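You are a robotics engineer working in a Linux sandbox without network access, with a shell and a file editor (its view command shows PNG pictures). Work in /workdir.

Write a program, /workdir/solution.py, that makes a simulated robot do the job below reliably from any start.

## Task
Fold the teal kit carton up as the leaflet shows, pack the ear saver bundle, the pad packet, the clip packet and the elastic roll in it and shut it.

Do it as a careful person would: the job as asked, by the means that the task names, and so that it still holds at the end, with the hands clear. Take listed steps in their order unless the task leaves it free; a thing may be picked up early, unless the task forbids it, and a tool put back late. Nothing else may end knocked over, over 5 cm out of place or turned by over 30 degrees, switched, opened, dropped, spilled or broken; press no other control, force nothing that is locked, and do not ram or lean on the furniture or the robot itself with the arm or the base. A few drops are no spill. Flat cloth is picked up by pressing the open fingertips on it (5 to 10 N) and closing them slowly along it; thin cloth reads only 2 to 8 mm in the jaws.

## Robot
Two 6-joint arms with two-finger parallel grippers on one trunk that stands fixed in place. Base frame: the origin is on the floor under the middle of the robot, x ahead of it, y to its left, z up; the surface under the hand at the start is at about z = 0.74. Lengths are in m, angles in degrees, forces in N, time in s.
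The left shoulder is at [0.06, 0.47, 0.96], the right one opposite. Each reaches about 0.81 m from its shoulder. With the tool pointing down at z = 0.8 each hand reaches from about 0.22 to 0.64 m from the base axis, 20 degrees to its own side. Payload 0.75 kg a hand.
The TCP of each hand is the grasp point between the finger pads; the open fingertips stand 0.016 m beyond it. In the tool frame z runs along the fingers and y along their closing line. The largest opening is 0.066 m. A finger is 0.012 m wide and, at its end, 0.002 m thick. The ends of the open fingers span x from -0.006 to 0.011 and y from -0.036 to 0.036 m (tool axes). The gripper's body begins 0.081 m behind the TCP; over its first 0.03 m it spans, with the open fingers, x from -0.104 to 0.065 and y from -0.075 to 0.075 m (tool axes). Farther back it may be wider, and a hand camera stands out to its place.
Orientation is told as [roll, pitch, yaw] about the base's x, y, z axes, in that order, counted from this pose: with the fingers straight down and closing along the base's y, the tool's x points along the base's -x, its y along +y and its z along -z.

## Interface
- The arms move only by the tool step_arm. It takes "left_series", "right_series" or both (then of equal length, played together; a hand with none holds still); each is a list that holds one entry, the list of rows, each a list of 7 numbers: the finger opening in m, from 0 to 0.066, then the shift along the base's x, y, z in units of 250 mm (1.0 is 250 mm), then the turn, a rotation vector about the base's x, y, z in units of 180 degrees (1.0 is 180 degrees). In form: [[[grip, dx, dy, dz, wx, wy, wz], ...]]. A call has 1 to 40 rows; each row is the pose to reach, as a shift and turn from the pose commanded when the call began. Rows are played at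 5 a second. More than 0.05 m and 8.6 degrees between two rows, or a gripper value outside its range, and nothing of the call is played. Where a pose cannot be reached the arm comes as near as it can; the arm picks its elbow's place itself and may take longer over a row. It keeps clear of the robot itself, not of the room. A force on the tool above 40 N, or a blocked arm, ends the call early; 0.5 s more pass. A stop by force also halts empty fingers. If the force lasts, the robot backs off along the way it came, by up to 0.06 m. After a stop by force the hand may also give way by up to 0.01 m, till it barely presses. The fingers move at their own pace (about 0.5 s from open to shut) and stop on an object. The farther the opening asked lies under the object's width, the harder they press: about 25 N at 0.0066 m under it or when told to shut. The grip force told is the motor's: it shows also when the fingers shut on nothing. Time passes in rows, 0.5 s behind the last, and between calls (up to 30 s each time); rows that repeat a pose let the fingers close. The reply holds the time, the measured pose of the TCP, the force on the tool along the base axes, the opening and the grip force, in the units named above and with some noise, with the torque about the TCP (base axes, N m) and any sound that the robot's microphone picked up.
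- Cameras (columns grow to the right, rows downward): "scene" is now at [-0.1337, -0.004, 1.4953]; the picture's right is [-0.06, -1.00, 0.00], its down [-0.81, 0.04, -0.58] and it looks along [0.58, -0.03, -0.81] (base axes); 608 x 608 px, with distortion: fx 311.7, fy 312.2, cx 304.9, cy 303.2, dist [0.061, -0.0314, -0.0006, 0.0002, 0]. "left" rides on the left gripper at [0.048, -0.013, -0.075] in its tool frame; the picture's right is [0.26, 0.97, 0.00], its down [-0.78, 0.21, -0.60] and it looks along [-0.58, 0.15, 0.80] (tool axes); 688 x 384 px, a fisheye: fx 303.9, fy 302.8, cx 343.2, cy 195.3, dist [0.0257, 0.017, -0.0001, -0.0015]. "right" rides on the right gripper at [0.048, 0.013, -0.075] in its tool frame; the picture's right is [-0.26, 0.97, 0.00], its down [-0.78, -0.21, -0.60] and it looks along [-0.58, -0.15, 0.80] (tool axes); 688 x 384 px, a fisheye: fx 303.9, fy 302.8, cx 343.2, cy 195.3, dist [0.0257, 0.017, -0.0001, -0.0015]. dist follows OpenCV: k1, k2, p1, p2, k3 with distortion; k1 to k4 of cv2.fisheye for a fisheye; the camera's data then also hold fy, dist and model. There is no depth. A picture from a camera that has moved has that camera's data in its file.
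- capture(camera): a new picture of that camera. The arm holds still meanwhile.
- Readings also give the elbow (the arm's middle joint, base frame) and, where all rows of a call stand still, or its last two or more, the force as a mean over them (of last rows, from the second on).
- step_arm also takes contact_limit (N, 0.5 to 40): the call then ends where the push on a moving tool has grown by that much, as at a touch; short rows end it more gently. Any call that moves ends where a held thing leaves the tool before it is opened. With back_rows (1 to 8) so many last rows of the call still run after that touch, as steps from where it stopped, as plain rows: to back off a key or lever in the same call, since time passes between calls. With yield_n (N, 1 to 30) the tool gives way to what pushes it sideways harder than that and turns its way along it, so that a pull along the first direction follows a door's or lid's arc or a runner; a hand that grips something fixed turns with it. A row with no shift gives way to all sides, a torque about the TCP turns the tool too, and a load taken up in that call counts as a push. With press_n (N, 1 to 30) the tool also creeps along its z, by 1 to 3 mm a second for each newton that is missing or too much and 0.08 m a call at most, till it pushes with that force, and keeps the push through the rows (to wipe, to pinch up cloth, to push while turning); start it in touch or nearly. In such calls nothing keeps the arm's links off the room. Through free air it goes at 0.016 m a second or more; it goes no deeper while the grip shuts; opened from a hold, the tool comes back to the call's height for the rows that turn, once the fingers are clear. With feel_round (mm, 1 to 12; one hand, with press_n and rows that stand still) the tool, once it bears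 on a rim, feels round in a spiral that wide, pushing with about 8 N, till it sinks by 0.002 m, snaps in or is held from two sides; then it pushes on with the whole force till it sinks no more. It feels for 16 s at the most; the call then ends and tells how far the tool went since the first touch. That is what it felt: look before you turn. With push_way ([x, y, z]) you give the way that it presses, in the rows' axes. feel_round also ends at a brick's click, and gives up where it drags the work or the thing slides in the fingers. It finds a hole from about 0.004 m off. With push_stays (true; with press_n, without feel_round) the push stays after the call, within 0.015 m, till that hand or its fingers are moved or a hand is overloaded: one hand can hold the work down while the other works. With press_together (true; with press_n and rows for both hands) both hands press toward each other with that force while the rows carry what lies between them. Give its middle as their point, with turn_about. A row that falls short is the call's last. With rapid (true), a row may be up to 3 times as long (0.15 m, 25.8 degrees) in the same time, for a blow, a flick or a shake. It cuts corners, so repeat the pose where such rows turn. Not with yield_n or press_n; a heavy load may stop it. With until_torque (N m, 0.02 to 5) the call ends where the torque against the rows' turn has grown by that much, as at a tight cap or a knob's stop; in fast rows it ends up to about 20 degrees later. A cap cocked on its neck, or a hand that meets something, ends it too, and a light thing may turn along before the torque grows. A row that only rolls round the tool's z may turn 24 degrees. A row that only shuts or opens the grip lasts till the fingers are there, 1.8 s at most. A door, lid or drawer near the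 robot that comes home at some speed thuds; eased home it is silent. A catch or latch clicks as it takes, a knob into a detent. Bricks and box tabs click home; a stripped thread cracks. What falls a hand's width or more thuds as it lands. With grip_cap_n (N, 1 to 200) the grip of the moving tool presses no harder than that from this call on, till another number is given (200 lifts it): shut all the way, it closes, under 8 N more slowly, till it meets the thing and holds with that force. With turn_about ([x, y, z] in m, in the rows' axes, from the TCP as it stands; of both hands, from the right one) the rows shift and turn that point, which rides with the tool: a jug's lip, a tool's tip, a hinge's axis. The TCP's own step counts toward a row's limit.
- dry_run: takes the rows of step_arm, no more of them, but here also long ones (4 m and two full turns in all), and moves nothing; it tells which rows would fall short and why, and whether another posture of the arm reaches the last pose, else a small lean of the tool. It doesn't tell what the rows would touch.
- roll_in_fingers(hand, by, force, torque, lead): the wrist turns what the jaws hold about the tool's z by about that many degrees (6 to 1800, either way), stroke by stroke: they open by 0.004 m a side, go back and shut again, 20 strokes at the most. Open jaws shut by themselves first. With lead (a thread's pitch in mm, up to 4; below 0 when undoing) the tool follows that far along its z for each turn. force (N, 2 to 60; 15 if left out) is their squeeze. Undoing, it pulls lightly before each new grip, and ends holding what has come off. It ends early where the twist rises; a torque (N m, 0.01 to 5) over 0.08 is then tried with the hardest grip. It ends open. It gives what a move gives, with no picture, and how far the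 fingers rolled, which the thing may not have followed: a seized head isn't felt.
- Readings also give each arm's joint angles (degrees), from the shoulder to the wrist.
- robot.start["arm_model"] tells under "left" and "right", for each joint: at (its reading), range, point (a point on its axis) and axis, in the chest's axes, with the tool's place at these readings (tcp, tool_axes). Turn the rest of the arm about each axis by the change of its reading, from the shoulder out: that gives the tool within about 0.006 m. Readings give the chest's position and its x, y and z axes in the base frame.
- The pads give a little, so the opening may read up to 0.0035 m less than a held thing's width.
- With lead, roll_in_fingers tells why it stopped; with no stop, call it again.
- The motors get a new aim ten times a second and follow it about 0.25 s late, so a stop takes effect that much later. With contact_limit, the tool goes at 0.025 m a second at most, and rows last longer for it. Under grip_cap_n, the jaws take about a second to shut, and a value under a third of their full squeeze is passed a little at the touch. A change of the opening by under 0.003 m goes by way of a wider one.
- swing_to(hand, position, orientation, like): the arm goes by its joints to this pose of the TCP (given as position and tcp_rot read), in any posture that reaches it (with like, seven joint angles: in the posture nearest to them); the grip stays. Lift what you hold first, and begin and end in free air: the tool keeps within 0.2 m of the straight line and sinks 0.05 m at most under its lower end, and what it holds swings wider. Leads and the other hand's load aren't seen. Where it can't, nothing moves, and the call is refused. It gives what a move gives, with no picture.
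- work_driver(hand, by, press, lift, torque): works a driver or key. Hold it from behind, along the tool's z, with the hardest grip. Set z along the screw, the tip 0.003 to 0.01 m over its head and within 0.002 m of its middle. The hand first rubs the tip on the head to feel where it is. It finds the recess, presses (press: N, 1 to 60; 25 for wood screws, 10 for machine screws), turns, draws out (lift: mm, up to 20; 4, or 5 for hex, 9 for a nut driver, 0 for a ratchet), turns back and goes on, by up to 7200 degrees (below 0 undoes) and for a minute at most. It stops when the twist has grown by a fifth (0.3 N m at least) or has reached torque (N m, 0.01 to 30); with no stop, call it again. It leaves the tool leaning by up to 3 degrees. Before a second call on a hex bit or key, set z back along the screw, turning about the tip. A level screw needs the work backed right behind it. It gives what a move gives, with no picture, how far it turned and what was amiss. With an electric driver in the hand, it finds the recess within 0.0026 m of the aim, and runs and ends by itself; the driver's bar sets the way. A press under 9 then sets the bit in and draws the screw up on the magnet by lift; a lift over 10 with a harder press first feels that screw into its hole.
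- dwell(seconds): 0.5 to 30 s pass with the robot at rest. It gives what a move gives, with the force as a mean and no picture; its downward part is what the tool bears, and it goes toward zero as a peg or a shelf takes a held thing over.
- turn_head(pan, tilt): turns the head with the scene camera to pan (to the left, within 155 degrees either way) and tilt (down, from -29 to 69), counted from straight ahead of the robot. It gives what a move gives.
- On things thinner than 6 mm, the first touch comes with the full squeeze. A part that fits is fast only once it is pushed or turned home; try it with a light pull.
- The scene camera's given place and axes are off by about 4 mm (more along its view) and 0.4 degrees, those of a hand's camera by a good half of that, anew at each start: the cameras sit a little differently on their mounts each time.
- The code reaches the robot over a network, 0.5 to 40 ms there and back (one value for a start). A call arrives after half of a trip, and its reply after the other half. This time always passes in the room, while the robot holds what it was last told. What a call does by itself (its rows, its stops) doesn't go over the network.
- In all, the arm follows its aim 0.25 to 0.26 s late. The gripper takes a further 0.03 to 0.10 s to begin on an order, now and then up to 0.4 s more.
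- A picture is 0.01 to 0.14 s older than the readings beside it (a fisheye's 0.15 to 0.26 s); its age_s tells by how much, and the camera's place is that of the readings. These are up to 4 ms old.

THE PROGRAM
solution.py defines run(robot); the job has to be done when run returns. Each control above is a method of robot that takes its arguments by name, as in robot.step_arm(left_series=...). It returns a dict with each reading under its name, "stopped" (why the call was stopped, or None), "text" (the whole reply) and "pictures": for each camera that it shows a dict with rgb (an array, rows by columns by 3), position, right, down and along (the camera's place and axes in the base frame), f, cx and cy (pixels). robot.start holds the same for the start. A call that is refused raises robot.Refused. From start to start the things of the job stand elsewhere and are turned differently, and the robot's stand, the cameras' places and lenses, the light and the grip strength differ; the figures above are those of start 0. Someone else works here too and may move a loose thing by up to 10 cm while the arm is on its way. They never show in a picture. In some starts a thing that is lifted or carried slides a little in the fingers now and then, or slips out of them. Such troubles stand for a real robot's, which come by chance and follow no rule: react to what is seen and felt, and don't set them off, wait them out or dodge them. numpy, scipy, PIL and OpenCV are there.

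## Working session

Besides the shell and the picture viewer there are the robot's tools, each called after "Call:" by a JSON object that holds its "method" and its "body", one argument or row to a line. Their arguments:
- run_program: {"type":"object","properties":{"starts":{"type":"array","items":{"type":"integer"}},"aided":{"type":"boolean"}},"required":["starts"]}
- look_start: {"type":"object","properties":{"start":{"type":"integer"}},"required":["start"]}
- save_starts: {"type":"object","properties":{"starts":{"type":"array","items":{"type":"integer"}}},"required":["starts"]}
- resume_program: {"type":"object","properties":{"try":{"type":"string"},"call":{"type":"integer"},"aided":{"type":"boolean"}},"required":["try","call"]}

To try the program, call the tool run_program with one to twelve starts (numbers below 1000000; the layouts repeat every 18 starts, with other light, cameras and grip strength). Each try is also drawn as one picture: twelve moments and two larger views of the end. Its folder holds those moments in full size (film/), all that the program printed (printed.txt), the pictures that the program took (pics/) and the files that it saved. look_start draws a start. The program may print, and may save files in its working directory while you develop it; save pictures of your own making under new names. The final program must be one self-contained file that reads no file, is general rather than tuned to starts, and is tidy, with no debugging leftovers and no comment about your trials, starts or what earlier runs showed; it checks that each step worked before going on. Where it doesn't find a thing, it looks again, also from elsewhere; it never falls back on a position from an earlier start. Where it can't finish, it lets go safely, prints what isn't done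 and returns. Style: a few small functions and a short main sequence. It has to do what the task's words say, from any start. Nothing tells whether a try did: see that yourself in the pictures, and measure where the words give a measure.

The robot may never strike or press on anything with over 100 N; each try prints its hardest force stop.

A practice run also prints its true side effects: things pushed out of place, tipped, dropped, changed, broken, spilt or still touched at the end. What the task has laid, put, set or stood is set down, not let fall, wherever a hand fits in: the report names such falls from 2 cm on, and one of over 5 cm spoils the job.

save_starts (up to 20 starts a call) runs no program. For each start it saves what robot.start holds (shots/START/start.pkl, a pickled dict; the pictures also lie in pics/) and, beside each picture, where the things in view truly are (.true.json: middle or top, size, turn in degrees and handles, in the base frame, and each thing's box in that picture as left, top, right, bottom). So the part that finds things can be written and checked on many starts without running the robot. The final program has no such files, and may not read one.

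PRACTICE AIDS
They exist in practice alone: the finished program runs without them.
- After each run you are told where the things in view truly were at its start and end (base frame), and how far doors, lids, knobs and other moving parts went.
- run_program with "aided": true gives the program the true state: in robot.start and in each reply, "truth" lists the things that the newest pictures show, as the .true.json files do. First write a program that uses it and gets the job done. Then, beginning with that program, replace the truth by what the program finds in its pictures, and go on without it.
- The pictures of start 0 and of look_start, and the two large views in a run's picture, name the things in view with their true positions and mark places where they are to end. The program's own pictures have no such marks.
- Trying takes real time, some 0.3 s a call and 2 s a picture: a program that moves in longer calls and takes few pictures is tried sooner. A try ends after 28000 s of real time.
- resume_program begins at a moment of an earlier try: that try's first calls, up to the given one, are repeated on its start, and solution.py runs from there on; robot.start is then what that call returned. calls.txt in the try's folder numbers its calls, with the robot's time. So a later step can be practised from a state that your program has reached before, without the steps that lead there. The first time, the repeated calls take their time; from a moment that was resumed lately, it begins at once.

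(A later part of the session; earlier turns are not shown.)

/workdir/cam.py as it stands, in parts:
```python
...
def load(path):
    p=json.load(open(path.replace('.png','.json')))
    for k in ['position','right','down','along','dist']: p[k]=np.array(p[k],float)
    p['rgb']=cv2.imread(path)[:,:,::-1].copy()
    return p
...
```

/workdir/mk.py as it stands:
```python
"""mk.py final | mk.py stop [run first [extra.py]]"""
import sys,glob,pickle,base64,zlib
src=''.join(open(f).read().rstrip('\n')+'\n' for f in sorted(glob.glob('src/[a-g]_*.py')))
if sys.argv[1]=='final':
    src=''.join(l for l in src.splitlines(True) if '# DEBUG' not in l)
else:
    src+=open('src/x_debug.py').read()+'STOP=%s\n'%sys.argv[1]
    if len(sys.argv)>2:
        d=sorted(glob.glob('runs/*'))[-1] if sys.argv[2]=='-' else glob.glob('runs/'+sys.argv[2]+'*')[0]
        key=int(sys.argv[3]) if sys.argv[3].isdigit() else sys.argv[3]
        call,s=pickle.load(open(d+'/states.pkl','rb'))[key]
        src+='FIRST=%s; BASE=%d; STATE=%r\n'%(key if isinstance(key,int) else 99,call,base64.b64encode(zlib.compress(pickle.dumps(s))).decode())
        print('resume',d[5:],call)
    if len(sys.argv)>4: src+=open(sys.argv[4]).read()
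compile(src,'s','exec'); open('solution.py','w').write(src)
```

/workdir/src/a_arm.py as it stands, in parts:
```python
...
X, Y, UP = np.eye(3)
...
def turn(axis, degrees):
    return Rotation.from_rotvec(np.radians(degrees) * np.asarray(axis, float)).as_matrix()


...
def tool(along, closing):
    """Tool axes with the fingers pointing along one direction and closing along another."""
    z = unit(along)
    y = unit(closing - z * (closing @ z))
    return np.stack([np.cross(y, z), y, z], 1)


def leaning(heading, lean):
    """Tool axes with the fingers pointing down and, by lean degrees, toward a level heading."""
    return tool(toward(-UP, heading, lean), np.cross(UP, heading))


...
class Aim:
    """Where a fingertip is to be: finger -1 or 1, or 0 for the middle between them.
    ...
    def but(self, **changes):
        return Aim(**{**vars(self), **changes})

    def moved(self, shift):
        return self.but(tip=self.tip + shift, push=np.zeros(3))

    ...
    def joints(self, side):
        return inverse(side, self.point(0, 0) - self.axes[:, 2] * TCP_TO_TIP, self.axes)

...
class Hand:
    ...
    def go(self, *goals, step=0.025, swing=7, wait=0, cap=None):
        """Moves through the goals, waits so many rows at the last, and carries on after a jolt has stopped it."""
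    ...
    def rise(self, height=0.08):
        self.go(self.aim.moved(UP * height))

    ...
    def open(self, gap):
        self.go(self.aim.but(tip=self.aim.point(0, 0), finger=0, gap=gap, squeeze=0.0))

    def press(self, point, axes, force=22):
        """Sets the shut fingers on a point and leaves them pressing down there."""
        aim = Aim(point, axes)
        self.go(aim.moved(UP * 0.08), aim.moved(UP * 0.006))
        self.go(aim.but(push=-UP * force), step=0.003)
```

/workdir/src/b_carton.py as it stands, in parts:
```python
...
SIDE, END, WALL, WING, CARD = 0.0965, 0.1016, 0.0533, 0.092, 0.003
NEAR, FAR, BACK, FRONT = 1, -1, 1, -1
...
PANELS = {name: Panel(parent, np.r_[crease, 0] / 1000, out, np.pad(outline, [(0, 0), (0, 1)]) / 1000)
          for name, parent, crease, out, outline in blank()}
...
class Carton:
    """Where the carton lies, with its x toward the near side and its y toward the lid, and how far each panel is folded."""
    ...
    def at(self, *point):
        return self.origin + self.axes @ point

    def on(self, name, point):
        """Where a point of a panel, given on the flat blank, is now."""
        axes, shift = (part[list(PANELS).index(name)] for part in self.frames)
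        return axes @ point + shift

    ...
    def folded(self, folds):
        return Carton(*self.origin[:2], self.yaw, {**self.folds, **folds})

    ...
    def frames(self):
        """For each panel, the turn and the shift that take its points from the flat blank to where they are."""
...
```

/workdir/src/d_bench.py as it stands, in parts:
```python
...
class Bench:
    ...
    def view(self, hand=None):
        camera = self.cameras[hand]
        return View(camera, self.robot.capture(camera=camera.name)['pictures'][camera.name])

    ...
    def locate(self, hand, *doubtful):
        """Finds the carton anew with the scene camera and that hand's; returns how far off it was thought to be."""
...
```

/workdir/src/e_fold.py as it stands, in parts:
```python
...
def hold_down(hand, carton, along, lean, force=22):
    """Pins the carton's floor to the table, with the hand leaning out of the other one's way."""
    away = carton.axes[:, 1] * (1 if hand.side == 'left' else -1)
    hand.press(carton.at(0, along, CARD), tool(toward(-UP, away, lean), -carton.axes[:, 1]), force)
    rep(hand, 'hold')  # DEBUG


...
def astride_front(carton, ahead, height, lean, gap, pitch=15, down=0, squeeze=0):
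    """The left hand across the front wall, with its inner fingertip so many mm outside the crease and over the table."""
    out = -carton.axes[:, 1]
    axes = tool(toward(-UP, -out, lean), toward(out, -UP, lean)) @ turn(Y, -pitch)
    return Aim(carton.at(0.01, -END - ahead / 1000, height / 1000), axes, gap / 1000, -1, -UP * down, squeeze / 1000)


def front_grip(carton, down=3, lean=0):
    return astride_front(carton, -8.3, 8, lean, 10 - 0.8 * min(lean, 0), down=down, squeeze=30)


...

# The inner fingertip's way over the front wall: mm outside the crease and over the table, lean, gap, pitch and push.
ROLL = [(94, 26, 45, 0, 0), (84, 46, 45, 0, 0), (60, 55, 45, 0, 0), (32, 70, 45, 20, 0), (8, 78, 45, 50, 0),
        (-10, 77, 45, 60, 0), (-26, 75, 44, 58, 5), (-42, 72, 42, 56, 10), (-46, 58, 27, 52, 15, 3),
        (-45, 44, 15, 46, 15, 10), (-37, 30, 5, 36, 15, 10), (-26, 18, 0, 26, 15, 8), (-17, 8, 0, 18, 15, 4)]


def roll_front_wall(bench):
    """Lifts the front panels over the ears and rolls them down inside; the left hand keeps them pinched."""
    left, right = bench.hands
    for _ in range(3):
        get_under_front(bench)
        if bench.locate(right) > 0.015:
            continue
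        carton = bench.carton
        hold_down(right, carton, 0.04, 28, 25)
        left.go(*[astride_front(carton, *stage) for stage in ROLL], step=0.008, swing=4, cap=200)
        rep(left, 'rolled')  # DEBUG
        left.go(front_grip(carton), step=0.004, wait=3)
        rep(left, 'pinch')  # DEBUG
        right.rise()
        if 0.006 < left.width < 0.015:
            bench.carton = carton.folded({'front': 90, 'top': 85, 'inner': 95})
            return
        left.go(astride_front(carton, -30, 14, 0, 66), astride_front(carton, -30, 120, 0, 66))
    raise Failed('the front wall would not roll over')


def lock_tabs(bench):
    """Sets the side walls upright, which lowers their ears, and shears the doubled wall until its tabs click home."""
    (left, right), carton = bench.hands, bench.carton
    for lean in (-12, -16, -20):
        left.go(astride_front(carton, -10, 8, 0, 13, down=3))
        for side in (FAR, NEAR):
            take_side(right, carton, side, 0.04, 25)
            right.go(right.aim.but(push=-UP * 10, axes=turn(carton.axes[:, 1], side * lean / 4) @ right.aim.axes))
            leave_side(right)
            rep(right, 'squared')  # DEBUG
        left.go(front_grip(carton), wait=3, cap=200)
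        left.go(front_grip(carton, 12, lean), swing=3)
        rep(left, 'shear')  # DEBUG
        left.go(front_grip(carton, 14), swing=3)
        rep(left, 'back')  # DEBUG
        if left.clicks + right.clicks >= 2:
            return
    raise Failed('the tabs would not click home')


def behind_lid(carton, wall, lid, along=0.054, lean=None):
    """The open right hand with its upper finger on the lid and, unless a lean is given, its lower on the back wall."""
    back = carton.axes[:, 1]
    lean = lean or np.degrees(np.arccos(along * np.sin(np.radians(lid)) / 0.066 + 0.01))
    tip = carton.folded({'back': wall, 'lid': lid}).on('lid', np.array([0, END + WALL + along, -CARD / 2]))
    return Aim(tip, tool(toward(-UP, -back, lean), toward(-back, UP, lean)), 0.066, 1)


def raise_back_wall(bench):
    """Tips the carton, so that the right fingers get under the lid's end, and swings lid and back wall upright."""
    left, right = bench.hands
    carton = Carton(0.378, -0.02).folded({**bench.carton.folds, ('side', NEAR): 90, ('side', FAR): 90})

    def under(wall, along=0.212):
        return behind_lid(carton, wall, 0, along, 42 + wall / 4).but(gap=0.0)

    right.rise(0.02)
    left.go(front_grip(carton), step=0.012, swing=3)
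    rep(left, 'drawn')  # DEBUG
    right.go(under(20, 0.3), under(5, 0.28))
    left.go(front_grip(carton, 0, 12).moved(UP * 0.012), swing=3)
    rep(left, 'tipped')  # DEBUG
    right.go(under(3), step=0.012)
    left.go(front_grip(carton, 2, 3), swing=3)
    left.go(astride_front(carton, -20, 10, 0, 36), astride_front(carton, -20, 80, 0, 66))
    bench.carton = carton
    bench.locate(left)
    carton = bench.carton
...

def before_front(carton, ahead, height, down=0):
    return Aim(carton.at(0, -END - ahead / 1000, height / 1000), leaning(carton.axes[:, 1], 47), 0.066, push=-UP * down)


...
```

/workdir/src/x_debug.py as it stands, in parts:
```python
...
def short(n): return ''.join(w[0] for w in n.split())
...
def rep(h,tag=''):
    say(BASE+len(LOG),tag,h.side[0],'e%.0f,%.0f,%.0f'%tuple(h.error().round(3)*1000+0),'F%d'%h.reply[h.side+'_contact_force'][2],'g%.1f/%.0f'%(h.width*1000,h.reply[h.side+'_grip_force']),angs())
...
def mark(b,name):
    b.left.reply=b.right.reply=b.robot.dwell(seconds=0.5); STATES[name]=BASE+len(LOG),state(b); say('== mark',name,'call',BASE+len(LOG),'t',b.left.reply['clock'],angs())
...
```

```bash
cd /workdir; cat > ex.py <<'EOF'
def fine():
    return ' '.join('%s=%.1f'%(short(n),TRUE[n]['now']) for n in ('front wall','wall top','inner wall','right side','left side'))
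def EXTRA(b):
    left,right=b.hands
    carton=b.carton
    for stages in [[(96, 30, 45, 0, 0), (85, 48, 45, 0, 0), (60, 55, 45, 0, 0), (32, 70, 45, 20, 0), (12, 74, 45, 46, 0)],
        [(8,58,45,44,0)], [(-7,69,45,46,0)], [(-23,76,45,51,5)], [(-38,73,44,55,10)],
        [(-44, 58, 27, 50, 15, 3), (-44, 44, 15, 45, 15, 10)], [(-37, 30, 5, 36, 15, 10), (-26, 18, 0, 26, 15, 8), (-17, 8, 0, 18, 15, 4)]]:
        left.go(*[astride_front(carton,*stage) for stage in stages],step=0.008,swing=4,cap=200); rep(left,str(stages[-1][:2]))
    left.go(front_grip(carton), step=0.004, wait=3)
    rep(left, 'pinch '+fine())
    right.rise()
    mark(b,'pinch')
    for lean in (-12,0):
        left.go(front_grip(carton, 12, lean), swing=3); rep(left, 'shear %d '%lean+fine())
    if left.clicks<2: lock_tabs(b)
EOF
python3 mk.py 5 083 under ex.py
```

```text
resume 083_start108 227
```

Call:
{"method": "resume_program", "body": {
  "try": "083_start108",
  "call": 227,
  "aided": true
}}

```text
start 108: the program ran to its end; ended at 482 s after 29 calls; force stops 0; side effects: kit box front is still touched; kit box inner is still touched; picture: runs/091_start108/film.png
truly, at the start (base frame, m): teal kit carton middle [0.444, -0.228, 0.741], turned 170.0 degrees; ear saver bundle middle [0.297, 0.033, 0.75], turned 141.0 degrees; teal kit carton inside top [0.444, -0.23, 0.743], turned 170.0 degrees; pad packet middle [0.518, 0.07, 0.751], turned 31.0 degrees; clip packet middle [0.508, 0.167, 0.751], turned -26.0 degrees; elastic roll middle [0.254, 0.193, 0.75], turned -111.0 degrees; wide pad middle [0.245, 0.28, 0.749], turned -85.0 degrees; shield visor middle [0.499, 0.39, 0.82], turned -93.0 degrees; chin guard middle [0.391, 0.39, 0.747], turned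 -88.0 degrees; wide pad middle [0.245, 0.35, 0.749], turned -88.0 degrees; teal kit carton inner wall middle [0.478, -0.044, 0.741], turned to 0.0 degrees (shut 90.0, open 0.0); teal kit carton right side middle [0.323, -0.206, 0.741], turned to 0.0 degrees (shut 90.0, open 0.0); teal kit carton right front ear middle [0.346, -0.081, 0.741], turned to -0.0 degrees (shut 90.0, open 0.0); teal kit carton wall top middle [0.472, -0.073, 0.741], turned to -0.0 degrees (shut 90.0, open 0.0); temple pad middle [0.3, 0.415, 0.749], turned -86.0 degrees; teal kit carton front wall middle [0.467, -0.102, 0.741], turned to -0.0 degrees (shut 90.0, open 0.0)
truly, at the end (base frame, m): teal kit carton middle [0.38, -0.118, 0.741], turned 180.0 degrees; ear saver bundle middle [0.31, 0.185, 0.75], turned 91.0 degrees; teal kit carton inside top [0.38, -0.12, 0.743], turned 180.0 degrees; clip packet middle [0.508, 0.167, 0.751], turned -26.0 degrees; elastic roll middle [0.254, 0.193, 0.75], turned -111.0 degrees; teal kit carton front wall middle [0.381, -0.016, 0.768], turned to 89.7 degrees (shut 90.0, open 0.0); teal kit carton inner wall middle [0.381, -0.023, 0.77], turned to 99.9 degrees (shut 90.0, open 0.0); teal kit carton wall top middle [0.381, -0.02, 0.795], turned to 80.5 degrees (shut 90.0, open 0.0); teal kit carton right front ear middle [0.314, -0.02, 0.767], turned to 89.6 degrees (shut 90.0, open 0.0); teal kit carton right side middle [0.285, -0.118, 0.768], turned to 91.4 degrees (shut 90.0, open 0.0); teal kit carton left front ear middle [0.447, -0.02, 0.767], turned to 89.6 degrees (shut 90.0, open 0.0); teal kit carton right back ear middle [0.314, -0.216, 0.767], turned to 90.3 degrees (shut 90.0, open 0.0); teal kit carton left side middle [0.476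, -0.119, 0.768], turned to 91.2 degrees (shut 90.0, open 0.0); teal kit carton back wall middle [0.38, -0.246, 0.742], turned to 0.0 degrees (shut 90.0, open 0.0); teal kit carton left back ear middle [0.447, -0.215, 0.767], turned to 92.8 degrees (shut 90.0, open 0.0); teal kit carton right lid wing middle [0.266, -0.373, 0.742], turned to 0.3 degrees (shut 90.0, open 0.0)
truly, parts that move: teal kit carton inner wall turns from 90 (shut) to 0 (open) degrees: 0 at the start, 0 to 103.4 on the way, 99.9 at the end; teal kit carton right side turns from 90 (shut) to 0 (open) degrees: 0 at the start, 0 to 91.5 on the way, 91.4 at the end; teal kit carton right front ear turns from 90 (shut) to 0 (open) degrees: -0 at the start, -0 to 90 on the way, 89.6 at the end; teal kit carton wall top turns from 90 (shut) to 0 (open) degrees: -0 at the start, -0 to 93.6 on the way, 80.5 at the end; teal kit carton front wall turns from 90 (shut) to 0 (open) degrees: -0 at the start, -0 to 90.5 on the way, 89.7 at the end; teal kit carton back wall turns from 90 (shut) to 0 (open) degrees: 0.1 at the start, -0.4 to 0.9 on the way, 0 at the end; teal kit carton right back ear turns from 90 (shut) to 0 (open) degrees: 90.8 at the start, 90.3 to 90.8 on the way, 90.3 at the end; teal kit carton left back ear turns from 90 (shut) to 0 (open) degrees: 93.2 at the start, 92.8 to 93.2 on the way, 92.8 at the end
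```

```bash
cd /workdir; cat $(ls -d runs/*|tail -1)/out.txt
```

```text
231 (12, 74) l e2,2,2 F1 g45.5/0 iw=14 wt=67 rbe=91 lbe=93 fw=41 rs=86 ls=83 rfe=82 lfe=80 C380,-125,741/179/0
232 (8, 58) l e2,0,4 F1 g44.2/0 wt=92 fw=33 
233 (-7, 69) l e2,3,1 F1 g46.5/2 iw=11 wt=83 fw=49 
234 (-23, 76) l e3,2,-1 F-2 g51.0/1 wt=76 fw=64 rs=83 ls=81 rfe=85 lfe=84 
235 (-38, 73) l e3,2,2 F1 g55.4/2 iw=9 wt=69 fw=79 rfe=88 lfe=91 
236 (-44, 44) l e3,3,4 F8 g45.0/1 iw=18 wt=90 fw=88 rs=89 ls=92 rfe=90 lfe=99 
237 (-17, 8) l e-2,-6,11 F9 g21.3/18 iw=68 wt=94 ls=90 lfe=90 
238 pinch fw=88.9 wt=78.4 iw=90.3 rs=89.9 ls=89.7 l e-2,-8,12 F4 g15.9/31 iw=90 wt=78 
== mark pinch call 240 t 448.0 iw=95 wt=75 
241 shear -12 fw=90.5 wt=77.2 iw=103.1 rs=88.6 ls=88.6 l e-2,-7,8 F9 g10.9/33 iw=103 wt=77 fw=90 ls=89 
242 shear 0 fw=89.7 wt=77.0 iw=103.4 rs=88.7 ls=88.7 l e-2,-3,9 F14 g8.3/28 
248 squared r e1,0,-2 F-2 g39.8/0 iw=101 ls=91 C381,-121,741/179/0
253 squared r e1,0,-2 F-2 g39.8/0 rs=91 
   SOUND 255 click, click
255 shear l e-1,-2,-1 F5 g11.4/33 wt=80 C381,-120,743/179/1
256 back l e-2,3,-3 F9 g8.3/32 C380,-118,741/180/0
```

```bash
cd /workdir; python3 - <<'EOF'
s=open('src/e_fold.py').read()
a=s.index("# The inner fingertip's way over the front wall"); b=s.index('def roll_front_wall')
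s=s[:a]+'''# The inner fingertip's way over the front wall: mm outside the crease and over the table, lean, gap, pitch and push.
# It curls the wall's narrow top past square on the way up, since a crease gives the more easily the farther it has been.
ROLL = [(94, 26, 45, 0, 0), (84, 46, 45, 0, 0), (60, 55, 45, 0, 0), (32, 70, 45, 20, 0), (12, 74, 45, 46, 0),
        *[(7, 56, 45, 44, 0)] * 4, (-7, 69, 45, 46, 0), (-23, 76, 45, 51, 5), (-38, 73, 44, 55, 10),
        (-44, 58, 27, 50, 15, 3), *[(-44, 44, 15, 45, 15, 10)] * 3, (-37, 30, 5, 36, 15, 8), (-26, 20, 0, 26, 15, 2),
        (-17, 16, 0, 18, 15)]


'''+s[b:]
s=s.replace('''        left.go(front_grip(carton), step=0.004, wait=3)
        rep(left, 'pinch')  # DEBUG
        right.rise()
        if 0.006 < left.width < 0.015:
            bench.carton = carton.folded({'front': 90, 'top': 85, 'inner': 95})
            return
''','''        left.go(front_grip(carton, 0), step=0.004, wait=3)
        rep(left, 'pinch')  # DEBUG
        right.rise(0.1)
        if 0.006 < left.width < 0.02:
            bench.carton = Carton(0.378, -0.02).folded({**carton.folds, 'front': 90, 'top': 85, 'inner': 95})
            return left.go(front_grip(bench.carton), step=0.012, swing=3)
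''')
s=s.replace("astride_front(carton, -8.3, 8, lean,","astride_front(carton, -8.3, 14, lean,").replace("astride_front(carton, -10, 8, 0, 13, down=3)","astride_front(carton, -10, 12, 0, 13)")
s=s.replace('''    carton = Carton(0.378, -0.02).folded({**bench.carton.folds, ('side', NEAR): 90, ('side', FAR): 90})
''','''    carton = bench.carton.folded({('side', NEAR): 90, ('side', FAR): 90})
''').replace('''    right.rise(0.02)
    left.go(front_grip(carton), step=0.012, swing=3)
    rep(left, 'drawn')  # DEBUG
''','')
open('src/e_fold.py','w').write(s)
EOF
python3 mk.py 8 079 5
```

```text
resume 079_start108 209
```

Call:
{"method": "resume_program", "body": {
  "try": "079_start108",
  "call": 209,
  "aided": true
}}

```text
start 108: the program ran to its end; ended at 547 s after 69 calls; force stops 0; side effects: none; picture: runs/092_start108/film.png
truly, at the start (base frame, m): teal kit carton middle [0.444, -0.228, 0.741], turned 170.0 degrees; ear saver bundle middle [0.297, 0.033, 0.75], turned 141.0 degrees; teal kit carton inside top [0.444, -0.23, 0.743], turned 170.0 degrees; pad packet middle [0.518, 0.07, 0.751], turned 31.0 degrees; clip packet middle [0.508, 0.167, 0.751], turned -26.0 degrees; elastic roll middle [0.254, 0.193, 0.75], turned -111.0 degrees; wide pad middle [0.245, 0.28, 0.749], turned -85.0 degrees; shield visor middle [0.499, 0.39, 0.82], turned -93.0 degrees; chin guard middle [0.391, 0.39, 0.747], turned -88.0 degrees; wide pad middle [0.245, 0.35, 0.749], turned -88.0 degrees; teal kit carton inner wall middle [0.478, -0.044, 0.741], turned to 0.0 degrees (shut 90.0, open 0.0); teal kit carton right side middle [0.323, -0.206, 0.741], turned to 0.0 degrees (shut 90.0, open 0.0); teal kit carton right front ear middle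 [0.346, -0.081, 0.741], turned to -0.0 degrees (shut 90.0, open 0.0); teal kit carton wall top middle [0.472, -0.073, 0.741], turned to -0.0 degrees (shut 90.0, open 0.0); temple pad middle [0.3, 0.415, 0.749], turned -86.0 degrees; teal kit carton front wall middle [0.467, -0.102, 0.741], turned to -0.0 degrees (shut 90.0, open 0.0)
truly, at the end (base frame, m): teal kit carton middle [0.382, 0.015, 0.741], turned -177.0 degrees; ear saver bundle middle [0.31, 0.185, 0.75], turned 91.0 degrees; teal kit carton inside top [0.382, 0.014, 0.743], turned -177.0 degrees; pad packet middle [0.443, 0.189, 0.751], turned -90.0 degrees; clip packet middle [0.508, 0.167, 0.751], turned -26.0 degrees; elastic roll middle [0.254, 0.193, 0.75], turned -111.0 degrees; teal kit carton lid flap middle [0.4, -0.329, 0.853], turned to 1.4 degrees (shut 90.0, open 0.0); temple pad middle [0.3, 0.415, 0.749], turned -86.0 degrees; wide pad middle [0.245, 0.42, 0.749], turned -94.0 degrees; teal kit carton lid middle [0.395, -0.223, 0.8], turned to 9.4 degrees (shut 90.0, open 0.0); wide pad middle [0.245, 0.35, 0.749], turned -88.0 degrees; temple pad middle [0.3, 0.48, 0.749], turned -93.0 degrees; chin guard middle [0.391, 0.39, 0.747], turned -88.0 degrees; wide pad middle [0.245, 0.49, 0.749], turned -87.0 degrees; teal kit carton right lid wing middle [0.282, -0.233, 0.802], turned to 0.2 degrees (shut 90.0, open 0.0); wide pad middle [0.245, 0.28, 0.749], turned -85.0 degrees
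truly, parts that move: teal kit carton inner wall turns from 90 (shut) to 0 (open) degrees: 0 at the start, 0 to 109.8 on the way, 97.6 at the end; teal kit carton right side turns from 90 (shut) to 0 (open) degrees: 0 at the start, 0 to 91.5 on the way, 91.4 at the end; teal kit carton right front ear turns from 90 (shut) to 0 (open) degrees: -0 at the start, -0 to 90 on the way, 89.6 at the end; teal kit carton wall top turns from 90 (shut) to 0 (open) degrees: -0 at the start, -0.1 to 96.8 on the way, 81.6 at the end; teal kit carton front wall turns from 90 (shut) to 0 (open) degrees: -0 at the start, -0 to 90.5 on the way, 89.5 at the end; teal kit carton left back ear turns from 90 (shut) to 0 (open) degrees: 93.3 at the start, 92.3 to 93.3 on the way, 92.3 at the end; teal kit carton right back ear turns from 90 (shut) to 0 (open) degrees: 90.8 at the start, 89.9 to 90.8 on the way, 89.9 at the end; teal kit carton back wall turns from 90 (shut) to 0 (open) degrees: 0 at the start, -1.1 to 61.4 on the way, 61.4 at the end
```

```bash
cd /workdir; cat $(ls -d runs/*|tail -1)/out.txt
```

```text
215 see 376,-117/180.2 err -5,-2/-0.8
219 under l e4,6,-2 F2 g0.0/0 rfe=81 lbe=93 rbe=91 ls=83 rs=81 lfe=80 C381,-118,761/179/9
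224 see 376,-125/179.4 err -5,-1/-0.6
226 hold r e-1,-1,0 F18 g0.0/25 wt=3 fw=6 rs=87 iw=2 C381,-126,741/180/0
228 rolled l e2,-5,11 F1 g19.8/9 rfe=90 ls=90 wt=97 fw=89 rs=90 iw=62 lfe=90 
229 pinch l e2,-9,13 F3 g17.9/32 wt=92 iw=70 
== mark 6 call 232 t 442.7 wt=87 iw=77 C381,-23,741/180/0
238 squared r e-1,0,-2 F-1 g39.8/0 ls=91 wt=85 iw=80 
243 squared r e0,0,-1 F-2 g39.8/0 wt=83 rs=91 iw=83 C383,-23,741/180/0
245 shear l e2,-9,11 F12 g10.1/32 ls=88 wt=70 rs=89 iw=110 C381,-22,741/180/0
246 back l e2,-4,12 F19 g8.3/26 C381,-22,743/180/1
252 squared r e0,0,-1 F-2 g40.0/0 ls=91 C381,-17,741/180/0
257 squared r e0,0,-1 F-1 g40.0/0 rs=91 C383,-18,741/181/0
   SOUND 259 click, click
259 shear l e-1,-2,-1 F5 g14.0/33 wt=80 iw=100 C382,-16,743/181/1
260 back l e-2,3,-2 F9 g8.3/33 C381,-15,741/181/0
== mark 7 call 261 t 502.9 
263 tipped l e0,0,-3 F-4 g8.6/33 l=-2 C386,-17,771/181/9
268 see 382,3/180.4 err -3,-0/-0.6 rfe=82(90) lfe=82(90)
270 seated l e-2,2,-1 F16 g0.0/26 wt=82 iw=98 l=3 C385,4,741/181/0
273 hold l e-1,2,0 F17 g0.0/25 C384,7,741/181/0
274 lid lifted r e0,-2,0 F-3 g0.0/0 bw=61 lf=3 C385,13,741/183/0
276 lid rest r e0,-1,0 F-3 g0.0/0 C382,15,741/183/0
== mark 8 call 278 t 547.2 l=9 
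```

```bash
cd /workdir; python3 - <<'EOF'
s=open('src/e_fold.py').read()
s=s.replace('''        left.go(front_grip(carton, 0), step=0.004, wait=3)
        rep(left, 'pinch')  # DEBUG
''','''        left.go(*[front_grip(carton, 0)] * 3, front_grip(carton, -6, 10), step=0.004, swing=3, wait=3)
        rep(left, 'pinch')  # DEBUG
''')
open('src/e_fold.py','w').write(s)
EOF
python3 mk.py 9 092 8
```

```text
resume 092_start108 278
```

Call:
{"method": "resume_program", "body": {
  "try": "092_start108",
  "call": 278,
  "aided": true
}}

```text
start 108: the program ran to its end; ended at 648 s after 70 calls; force stops 0; side effects: kit box lid is still touched; picture: runs/093_start108/film.png
truly, at the start (base frame, m): teal kit carton middle [0.444, -0.228, 0.741], turned 170.0 degrees; ear saver bundle middle [0.297, 0.033, 0.75], turned 141.0 degrees; teal kit carton inside top [0.444, -0.23, 0.743], turned 170.0 degrees; pad packet middle [0.518, 0.07, 0.751], turned 31.0 degrees; clip packet middle [0.508, 0.167, 0.751], turned -26.0 degrees; elastic roll middle [0.254, 0.193, 0.75], turned -111.0 degrees; wide pad middle [0.245, 0.28, 0.749], turned -85.0 degrees; shield visor middle [0.499, 0.39, 0.82], turned -93.0 degrees; chin guard middle [0.391, 0.39, 0.747], turned -88.0 degrees; wide pad middle [0.245, 0.35, 0.749], turned -88.0 degrees; teal kit carton inner wall middle [0.478, -0.044, 0.741], turned to 0.0 degrees (shut 90.0, open 0.0); teal kit carton right side middle [0.323, -0.206, 0.741], turned to 0.0 degrees (shut 90.0, open 0.0); teal kit carton right front ear middle [0.346, -0.081, 0.741], turned to -0.0 degrees (shut 90.0, open 0.0); teal kit carton wall top middle [0.472, -0.073, 0.741], turned to -0.0 degrees (shut 90.0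, open 0.0); temple pad middle [0.3, 0.415, 0.749], turned -86.0 degrees; teal kit carton front wall middle [0.467, -0.102, 0.741], turned to -0.0 degrees (shut 90.0, open 0.0)
truly, at the end (base frame, m): teal kit carton middle [0.302, 0.031, 0.764], turned 160.0 degrees; ear saver bundle middle [0.31, 0.185, 0.75], turned 91.0 degrees; teal kit carton inside top [0.301, 0.029, 0.765], turned 160.0 degrees; pad packet middle [0.443, 0.189, 0.751], turned -90.0 degrees; clip packet middle [0.508, 0.167, 0.751], turned -26.0 degrees; elastic roll middle [0.254, 0.193, 0.75], turned -111.0 degrees; teal kit carton left lid wing middle [0.321, -0.245, 0.743], turned to 0.4 degrees (shut 90.0, open 0.0); teal kit carton lid middle [0.216, -0.203, 0.743], turned to 0.8 degrees (shut 90.0, open 0.0); teal kit carton left back ear middle [0.33, -0.087, 0.768], turned to 91.6 degrees (shut 90.0, open 0.0); teal kit carton back wall middle [0.259, -0.087, 0.741], turned to 12.6 degrees (shut 90.0, open 0.0); teal kit carton lid flap middle [0.175, -0.314, 0.745], turned to 0.7 degrees (shut 90.0, open 0.0); teal kit carton right lid wing middle [0.109, -0.167, 0.743], turned to 0.4 degrees (shut 90.0, open 0.0); teal kit carton right back ear middle [0.204, -0.042, 0.767], turned to 88.9 degrees (shut 90.0, open 0.0); temple pad middle [0.3, 0.415, 0.749], turned -86.0 degrees; wide pad middle [0.245, 0.42, 0.749], turned -94.0 degrees; wide pad middle [0.245, 0.35, 0.749], turned -88.0 degrees
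truly, parts that move: teal kit carton inner wall turns from 90 (shut) to 0 (open) degrees: 0 at the start, 0 to 109.8 on the way, 99.7 at the end; teal kit carton right side turns from 90 (shut) to 0 (open) degrees: 0 at the start, 0 to 91.5 on the way, 91.4 at the end; teal kit carton right front ear turns from 90 (shut) to 0 (open) degrees: -0 at the start, -0 to 90 on the way, 89.6 at the end; teal kit carton wall top turns from 90 (shut) to 0 (open) degrees: -0 at the start, -0.1 to 96.8 on the way, 79.4 at the end; teal kit carton front wall turns from 90 (shut) to 0 (open) degrees: -0 at the start, -0 to 90.5 on the way, 89.6 at the end; teal kit carton left back ear turns from 90 (shut) to 0 (open) degrees: 93.3 at the start, 91.6 to 93.3 on the way, 91.6 at the end; teal kit carton right back ear turns from 90 (shut) to 0 (open) degrees: 90.8 at the start, 88.9 to 90.8 on the way, 88.9 at the end; teal kit carton back wall turns from 90 (shut) to 0 (open) degrees: 0 at the start, -1.1 to 64.4 on the way, 12.6 at the end
```

```bash
cd /workdir; cat $(ls -d runs/*|tail -1)/out.txt
```

```text
283 see 379,8/181.9 err -2,-5/-1.1 llw=0(0)
287 table 0.1 card 2.4 level -2.4 r e-2,-1,0 F10 g65.5/0 l=2 lbe=92 bw=15 C383,9,773/182/17
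288 nip r e-2,-1,0 F9 g55.1/9 rbe=90 
289 top r e-3,-4,-4 F10 g41.1/0 C351,9,770/179/16
292 rest r e0,-1,-1 F0 g66.0/0 C350,15,741/178/0
295 see 348,11/177.4 err -2,-4/-0.6 llw=0(0)
298 see 347,11/177.5 err -3,-4/-0.5 llw=0(0)
302 table 0.3 card 2.2 level -2.6 r e-2,-2,0 F12 g65.8/0 l=0 bw=14 C351,12,765/178/14
303 nip r e-2,-1,0 F12 g54.9/8 
304 top r e-3,-4,-4 F8 g40.0/0 C320,14,764/175/13
307 rest r e0,0,-1 F0 g66.0/0 C321,19,752/174/6
310 see 319,18/173.4 err -2,-1/-0.6 llw=-4(0)
313 see 319,17/173.8 err -2,-2/-0.2 llw=-1(0) bw=6(12)
317 table 0.4 card 2.6 level -2.1 r e-2,-1,0 F13 g66.0/0 C321,17,763/174/12
318 nip r e-3,-2,0 F13 g54.1/9 
319 top r e-3,-4,-4 F8 g39.8/0 bw=12 C294,21,762/171/12
322 rest r e0,0,-1 F-3 g65.5/0 C293,24,753/170/6
325 see 289,24/169.8 err -4,-0/-0.2 llw=-2(0) bw=4(11)
328 see 289,23/169.8 err -4,-1/-0.2 llw=-0(0) bw=4(11)
332 table 0.2 card 3.0 level -2.6 r e-1,-2,0 F12 g65.5/0 C293,23,761/170/11
333 nip r e-1,-2,0 F12 g54.1/9 
STOP 17 row 13 (row 13: the arm would meet the robot's body; short by 0.004 m and 6.0 de
STOP 7 row 2 (row 2: the arm would meet the robot's body; short by 0.003 m and 3.0 degr
STOP 7 row 1 (row 1: the arm would meet the robot's body; short by 0.005 m and 1.0 degr
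STOP 7 row 1 (row 1: the arm would meet the robot's body; short by 0.007 m and 1.0 degr
STOP 7 row 1 (row 1: the arm would meet the robot's body; short by 0.008 m and 1.0 degr
FAILED the right arm is blocked
```

```bash
cd /workdir; cat > t.py <<'EOF'
import glob
src=''.join(open(f).read() for f in sorted(glob.glob('src/[a-e]_*.py'))); exec(''.join(l for l in src.splitlines(True) if '# DEBUG' not in l))
def astride(carton,name,across,along,gap=0):
    axes=carton.frames[0][list(PANELS).index(name)]
    return Aim(carton.on(name,np.array([across,along,-CARD/2])),tool(-axes[:,1],axes[:,2]),gap,-1)
np.set_printoptions(suppress=True,precision=0)
c=Carton(0.40,-0.02)
for L in (30,45,60,75,90):
    print(L,'mid',astride(c.folded({'back':L}),'lid',0,0.308).joints('right'))
    for s in (NEAR,FAR):
        print('  ',s,*[astride(c.folded({'back':L,('wing',s):t}),('wing',s),0.118*s,0.308).joints('right') for t in (0,80,135)])
for L,f in ((30,0),(20,45),(10,90),(0,135),(10,135),(45,0),(45,90)):
    print(L,f,astride(c.folded({'back':L,'flap':f}),'flap',0,0.36).joints('right'))
EOF
python3 t.py; python3 - <<'EOF'
import json,glob
for f in sorted(glob.glob('/workdir/shots/*/pics/*scene.true.json'),key=lambda f:int(f.split('/')[3]))[:18]:
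    d=json.load(open(f)); T=d if isinstance(d,list) else d.get('things',d)
    print(f.split('/')[3],[(t['name'][:18],t.get('centre'),t.get('yaw')) for t in T if 'leaflet' in t['name']])
EOF
```

```text
30 mid [ -3.  25. 123.  71.  66. -55.]
   1 [ -5.  14. 148.  76.  63. -70.] [ -1.  10. 144.  75.  64.  19.] [ -2.  14. 139.  74.  64.  75.]
   -1 [ -2.  40.  93.  66.  72. -39.] [  -1.   34.   99.   67.   71. -118.] [  -1.   31.  105.   68.   70. -177.]
45 mid [  8.  12. 120.  57.  57. -29.]
   1 [ 12.  -6. 144.  63.  51. -34.] [ 16.  -5. 138.  61.  51.  54.] [ 13.  -1. 134.  60.  53. 107.]
   -1 [  6.  30.  90.  51.  65. -19.] [  9.  25.  94.  51.  64. -96.] [   9.   22.  101.   52.   62. -154.]
60 mid [ 22.   8. 110.  35.  55.   3.]
   1 [ 31. -10. 132.  36.  47.   9.] [ 33.  -6. 125.  34.  49.  93.] [ 30.  -3. 122.  34.  50. 145.]
   -1 [17. 28. 80. 32. 66.  5.] [ 20.  25.  82.  31.  65. -71.] [  20.   20.   90.   32.   62. -128.]
75 mid [35. 14. 94. 14. 65. 30.]
   1 [ 47.  -2. 115.  12.  57.  41.] [ 47.   3. 107.  12.  60. 122.] [ 44.   5. 104.  12.  61. 174.]
   -1 [27. 34. 61. 14. 78. 25.] [ 31.  33.  62.  13.  78. -51.] [  32.   28.   71.   13.   74. -106.]
90 mid [46. 27. 70. -0. 83. 46.]
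   1 [57. 12. 93. -0. 75. 57.] [ 57.  18.  83.  -0.  78. 137.] [  54.   20.   81.    0.   79. -171.]
   -1 [ 37.  58.  13.   0. 108.  37.] [ 40.  58.  13.   0. 108. -40.] [ 42.  46.  37.   0.  97. -93.]
30 0 [-11.  22. 122.  63.  72. -52.]
20 45 [  3.  13. 121.  34.  50. -20.]
10 90 [ 23.  20. 115. -12.  49.  31.]
0 135 [ 38.  42. 100. -36.  73.  60.]
10 135 [ 41.  43.  95. -39.  86.  59.]
45 0 [  2.   7. 118.  52.  64. -26.]
45 90 [ 45.  29.  83. -31. 101.  48.]
0 []
1 [('leaflet', [0.692, -0.392, 0.873], -82.0)]
2 []
3 [('leaflet', [0.668, -0.303, 0.873], -104.0)]
4 []
5 [('leaflet', [0.732, -0.428, 0.873], -98.0)]
6 []
7 []
8 []
9 []
10 []
11 [('leaflet', [0.66, -0.273, 0.873], -92.0)]
12 []
13 []
14 []
15 []
16 []
17 []
```

View /workdir/runs/092_start108/film.png

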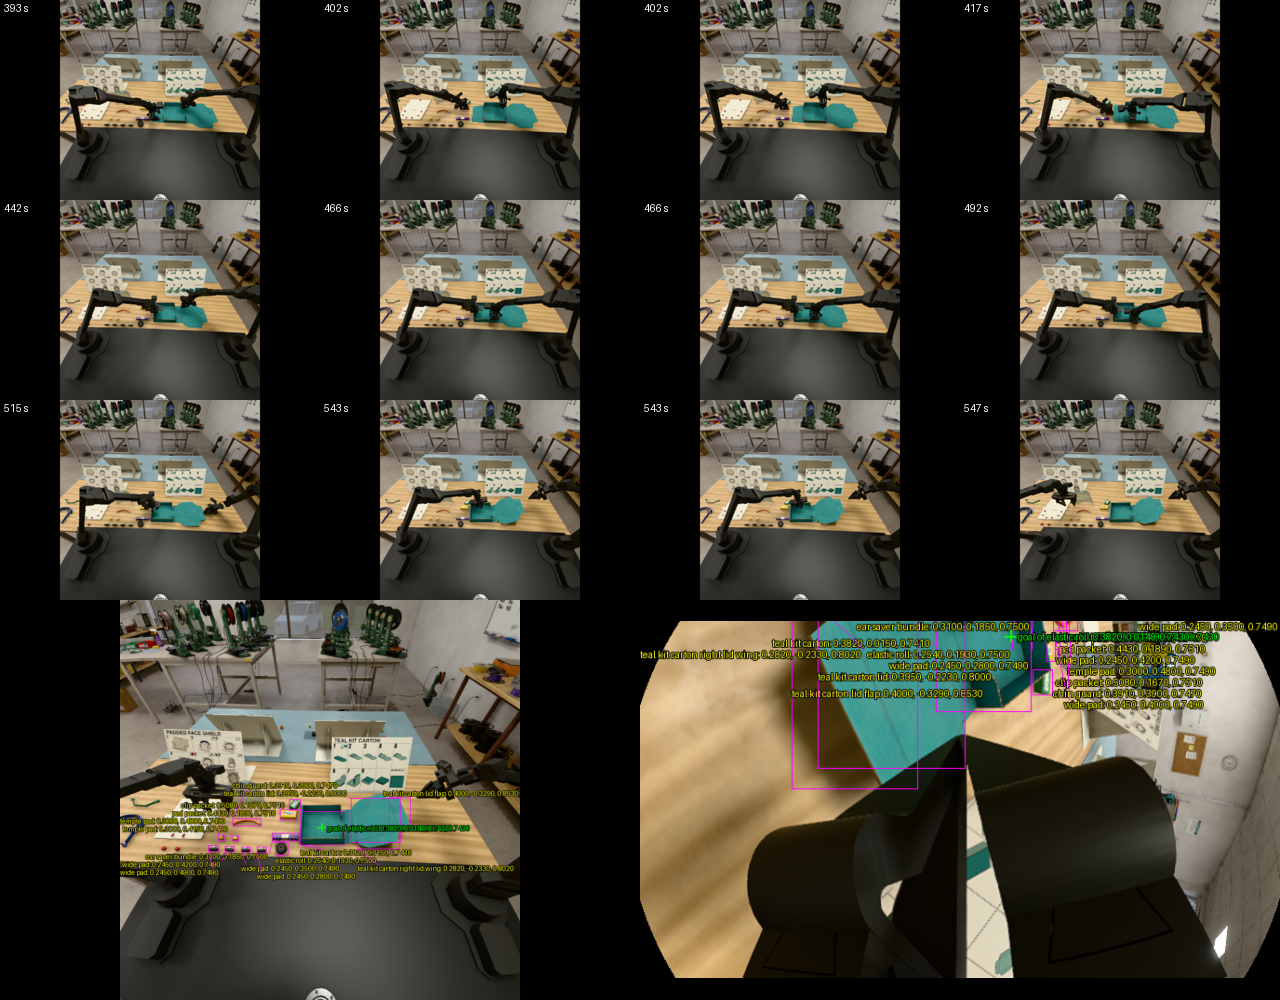

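```bash
cd /workdir; python3 - <<'EOF'
import pickle
s,L=pickle.load(open('runs/092_start108/log.pkl','rb'))
for i,(n,k,r) in enumerate(L,210):
    if i>=260 and n=='step_arm': print(i,list(k)[0],[(t['centre'],t['yaw'],t['tilt']) for t in r.get('truth',[]) if t['name']=='teal kit carton'],r['left_contact_force'],r['right_contact_force'])
EOF
cp src/e_fold.py old/e_fold_v4.py
python3 - <<'EOF'
s=open('/workdir/src/e_fold.py').read()
a=s.index("def raise_back_wall"); b=s.index('def before_front')
s=s[:a]+'''def under_lid(carton, slope, along=0.368):
    """The open right hand with its lower fingertip under the end of the lid, which rises at that slope."""
    return behind_lid(carton, slope, 0, along - END - WALL, min(55, 90 - slope)).but(finger=-1)


def astride_lid(carton, slope, name='lid', fold=0, across=0.0, along=0.31, gap=0.066, roll=0, slant=0):
    """The right hand round the lid, a wing or the flap from the lid's end, with its lower finger on the outer face."""
    raised = carton.folded({'back': slope, 'lid': 0, name: fold})
    axes = raised.frames[0][list(PANELS).index(name)]
    tip = raised.on(name, np.array([across, along, -CARD / 2 - 0.0145 * abs(np.sin(np.radians(roll)))]))
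    side = np.sign(across)
    return Aim(tip, axes @ turn(Y, roll * side) @ turn(UP, -slant * side) @ tool(-Y, UP), gap, -1, squeeze=gap * (gap < 0.007))


def catch_lid(hand, carton, slope=12):
    hand.go(under_lid(carton, 50, 0.44), under_lid(carton, slope, 0.44), under_lid(carton, slope),
            *[under_lid(carton, slope) for slope in (24, 36, 48)], astride_lid(carton, WORKING_SLOPE))
    rep(hand, 'caught')  # DEBUG


WORKING_SLOPE = 58


def raise_back_wall(bench):
    """Tips the carton, so that a right finger gets under the lid's end, and swings lid and back wall upright."""
    left, right = bench.hands
    carton = bench.carton = bench.carton.folded({('side', NEAR): 90, ('side', FAR): 90})
    right.go(under_lid(carton, 25, 0.44), under_lid(carton, 6, 0.44))
    left.go(front_grip(carton, 0, 12).moved(UP * 0.012), swing=3)
    rep(left, 'tipped')  # DEBUG
    right.go(under_lid(carton, 6), step=0.012)
    left.go(front_grip(carton, 2, 3), swing=3)
    rep(left, 'down')  # DEBUG
    left.open(0.04)
    left.go(astride_front(carton, -36, 80, 0, 66))
    bench.locate(left)
    carton = bench.carton
    left.press(carton.at(0.01, -0.098, 0.057), leaning(carton.axes[:, 1], 0), 28)
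    rep(left, 'seated')  # DEBUG
    left.rise(0.03)
    hold_down(left, carton, -0.01, 18, 26)
    right.go(*[under_lid(carton, slope) for slope in (12, 24, 36, 48)], astride_lid(carton, WORKING_SLOPE))
    rep(right, 'caught')  # DEBUG
    right.go(astride_lid(carton, WORKING_SLOPE, gap=0.008), wait=2, cap=200)
    right.go(*[astride_lid(carton, slope, gap=0.008) for slope in (66, 74, 82, 88)], wait=5)
    rep(right, 'upright')  # DEBUG
    right.go(*[astride_lid(carton, slope, gap=0.02) for slope in (78, 68, WORKING_SLOPE)])


# The lower finger's way under the lid while the upper one presses a wing flat: mm inside the crease, roll and gap.
FLATTEN = [(20, 0, 66), (8, 20, 66), (8, 42, 66), (10, 52, 56), (14, 42, 46), (18, 26, 39), (20, 12, 27), (20, 4, 15), (20, 0, 6)]


def twist_wing(hand, carton, side):
    def aim(fold, gap=CARD):
        return astride_lid(carton, WORKING_SLOPE, ('wing', side), fold, 0.119 * side, 0.312, gap, slant=22)

    hand.go(aim(0, 0.03))
    hand.go(aim(0), wait=3, cap=200)
    rep(hand, 'wing held')  # DEBUG
    hand.go(*[aim(fold) for fold in range(10, 141, 10)], wait=8)
    rep(hand, 'twisted')  # DEBUG
    hand.go(*[aim(fold) for fold in (120, 100, 80)])
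    hand.open(0.03)
    rep(hand, 'free')  # DEBUG


def flatten_wing(hand, carton, side):
    aims = [astride_lid(carton, WORKING_SLOPE, across=(WING - inside / 1000) * side, gap=gap / 1000, roll=roll)
            for inside, roll, gap in FLATTEN]
    hand.go(aims[0])
    for aim in aims[1:]:
        hand.go(aim, step=0.008)
        rep(hand, 'flatten')  # DEBUG
    hand.go(aims[-1], wait=15)
    hand.go(aims[0], wait=2)
    rep(hand, 'rest')  # DEBUG


def fold_wings_and_flap(bench):
    hand, carton = bench.right, bench.carton
    for side in (FAR, NEAR):
        twist_wing(hand, carton, side)
        catch_lid(hand, carton)
        bench.view()
        flatten_wing(hand, carton, side)
    hand.go(astride_lid(carton, WORKING_SLOPE), astride_lid(carton, 45, 'flap', 0, 0, 0.358, 0.03))
    hand.go(astride_lid(carton, 45, 'flap', 0, 0, 0.358, CARD), wait=3)
    rep(hand, 'flap held')  # DEBUG
    hand.go(*[astride_lid(carton, 45 - fold / 4, 'flap', fold, 0, 0.358, CARD) for fold in range(15, 136, 15)], wait=4)
    rep(hand, 'flap over')  # DEBUG
    hand.go(*[astride_lid(carton, 45 - fold / 4, 'flap', fold, 0, 0.358, CARD) for fold in (115, 95, 70)])
    hand.open(0.04)
    hand.rise(0.08)
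    rep(hand, 'flap rest')  # DEBUG
    bench.carton = carton.folded({'back': 25, 'flap': 70, ('wing', NEAR): 95, ('wing', FAR): 95})
    bench.locate(hand, 'back', 'lid', 'flap', ('wing', NEAR), ('wing', FAR))
    bench.left.rise()


'''+s[b:]
open('/workdir/src/e_fold.py','w').write(s)
EOF
python3 mk.py 9 092 7
```

```text
260 left_series [([0.381, -0.015, 0.741], -179.0, 0)] [-1.5, 0.3, 9.2] [2.3, 4.3, -1.8]
262 right_series [([0.381, -0.015, 0.741], -179.0, 0)] [-0.8, 1.3, 8.2] [-6.2, 2.8, 0.2]
263 left_series [([0.386, -0.017, 0.771], -179.0, 9)] [5.1, -6.6, -4.6] [-5.5, 2.6, 0.7]
264 right_series [([0.386, -0.014, 0.771], -179.0, 9)] [2.1, 0.6, -3.5] [-1.5, -2.7, -0.4]
265 left_series [([0.385, -0.015, 0.748], -179.0, 2)] [-3.4, 5.3, -0.8] [-2.4, -0.6, -0.6]
266 left_series [([0.385, 0.003, 0.742], -179.0, 0)] [4.2, -5.5, -2.0] [-2.9, 0.1, -0.7]
269 left_series [([0.385, 0.004, 0.742], -179.0, 0)] [1.4, -3.5, 0.7] [-0.5, -1.1, -1.2]
270 left_series [([0.385, 0.004, 0.741], -179.0, 0)] [4.0, -5.7, 16.5] [-1.0, -1.7, -1.7]
271 left_series [([0.384, 0.006, 0.742], -179.0, 0)] [4.5, -4.5, -1.3] [-1.4, -0.9, -1.0]
272 left_series [([0.384, 0.007, 0.742], -179.0, 0)] [-1.6, 2.7, -1.2] [-0.5, -0.6, 0.0]
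273 left_series [([0.384, 0.007, 0.741], -179.0, 0)] [3.3, -2.3, 17.3] [-0.4, -1.0, -1.1]
274 right_series [([0.385, 0.013, 0.741], -177.0, 0)] [6.8, -4.1, 19.9] [-6.5, -4.5, -3.1]
275 right_series [([0.385, 0.013, 0.741], -177.0, 0)] [5.1, -1.1, 20.3] [-2.6, 1.5, -3.4]
276 left_series [([0.382, 0.015, 0.741], -177.0, 0)] [2.4, -1.8, -2.2] [-3.1, 1.4, -3.3]
277 left_series [([0.382, 0.015, 0.741], -177.0, 0)] [8.5, -4.2, 4.0] [-2.0, 0.7, -1.3]
resume 092_start108 261
```

Call:
{"method": "resume_program", "body": {
  "try": "092_start108",
  "call": 261,
  "aided": true
}}

```text
start 108: the program ran to its end; ended at 665 s after 76 calls; force stops 0; side effects: none; picture: runs/094_start108/film.png
truly, at the start (base frame, m): teal kit carton middle [0.444, -0.228, 0.741], turned 170.0 degrees; ear saver bundle middle [0.297, 0.033, 0.75], turned 141.0 degrees; teal kit carton inside top [0.444, -0.23, 0.743], turned 170.0 degrees; pad packet middle [0.518, 0.07, 0.751], turned 31.0 degrees; clip packet middle [0.508, 0.167, 0.751], turned -26.0 degrees; elastic roll middle [0.254, 0.193, 0.75], turned -111.0 degrees; wide pad middle [0.245, 0.28, 0.749], turned -85.0 degrees; shield visor middle [0.499, 0.39, 0.82], turned -93.0 degrees; chin guard middle [0.391, 0.39, 0.747], turned -88.0 degrees; wide pad middle [0.245, 0.35, 0.749], turned -88.0 degrees; teal kit carton inner wall middle [0.478, -0.044, 0.741], turned to 0.0 degrees (shut 90.0, open 0.0); teal kit carton right side middle [0.323, -0.206, 0.741], turned to 0.0 degrees (shut 90.0, open 0.0); teal kit carton right front ear middle [0.346, -0.081, 0.741], turned to -0.0 degrees (shut 90.0, open 0.0); teal kit carton wall top middle [0.472, -0.073, 0.741], turned to -0.0 degrees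 (shut 90.0, open 0.0); temple pad middle [0.3, 0.415, 0.749], turned -86.0 degrees; teal kit carton front wall middle [0.467, -0.102, 0.741], turned to -0.0 degrees (shut 90.0, open 0.0)
truly, at the end (base frame, m): teal kit carton middle [0.375, -0.004, 0.741], turned -178.0 degrees; ear saver bundle middle [0.31, 0.185, 0.75], turned 91.0 degrees; teal kit carton inside top [0.375, -0.006, 0.743], turned -178.0 degrees; pad packet middle [0.443, 0.189, 0.751], turned -90.0 degrees; clip packet middle [0.508, 0.167, 0.751], turned -26.0 degrees; elastic roll middle [0.254, 0.193, 0.75], turned -111.0 degrees; teal kit carton wall top middle [0.371, 0.094, 0.795], turned to 90.0 degrees (shut 90.0, open 0.0); teal kit carton left side middle [0.471, 0.0, 0.768], turned to 91.0 degrees (shut 90.0, open 0.0); teal kit carton inner wall middle [0.371, 0.091, 0.768], turned to 89.2 degrees (shut 90.0, open 0.0); teal kit carton lid flap middle [0.389, -0.336, 0.846], turned to 69.9 degrees (shut 90.0, open 0.0); teal kit carton front wall middle [0.371, 0.098, 0.768], turned to 89.5 degrees (shut 90.0, open 0.0); teal kit carton right side middle [0.279, -0.008, 0.768], turned to 91.2 degrees (shut 90.0, open 0.0); teal kit carton left back ear middle [0.446, -0.098, 0.768], turned to 92.3 degrees (shut 90.0, open 0.0); teal kit carton right front ear middle [0.304, 0.091, 0.767], turned to 89.6 degrees (shut 90.0, open 0.0); teal kit carton right back ear middle [0.313, -0.105, 0.767], turned to 89.9 degrees (shut 90.0, open 0.0); teal kit carton back wall middle [0.381, -0.132, 0.747], turned to 12.6 degrees (shut 90.0, open 0.0)
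truly, parts that move: teal kit carton inner wall turns from 90 (shut) to 0 (open) degrees: 0 at the start, 0 to 109.8 on the way, 89.2 at the end; teal kit carton right side turns from 90 (shut) to 0 (open) degrees: 0 at the start, 0 to 91.5 on the way, 91.2 at the end; teal kit carton right front ear turns from 90 (shut) to 0 (open) degrees: -0 at the start, -0 to 90 on the way, 89.6 at the end; teal kit carton wall top turns from 90 (shut) to 0 (open) degrees: -0 at the start, -0.1 to 96.8 on the way, 90 at the end; teal kit carton front wall turns from 90 (shut) to 0 (open) degrees: -0 at the start, -0 to 90.5 on the way, 89.5 at the end; teal kit carton left back ear turns from 90 (shut) to 0 (open) degrees: 93.3 at the start, 92.3 to 93.3 on the way, 92.3 at the end; teal kit carton right back ear turns from 90 (shut) to 0 (open) degrees: 90.8 at the start, 89.9 to 90.8 on the way, 89.9 at the end; teal kit carton back wall turns from 90 (shut) to 0 (open) degrees: 0 at the start, -1.1 to 13.4 on the way, 12.6 at the end
```

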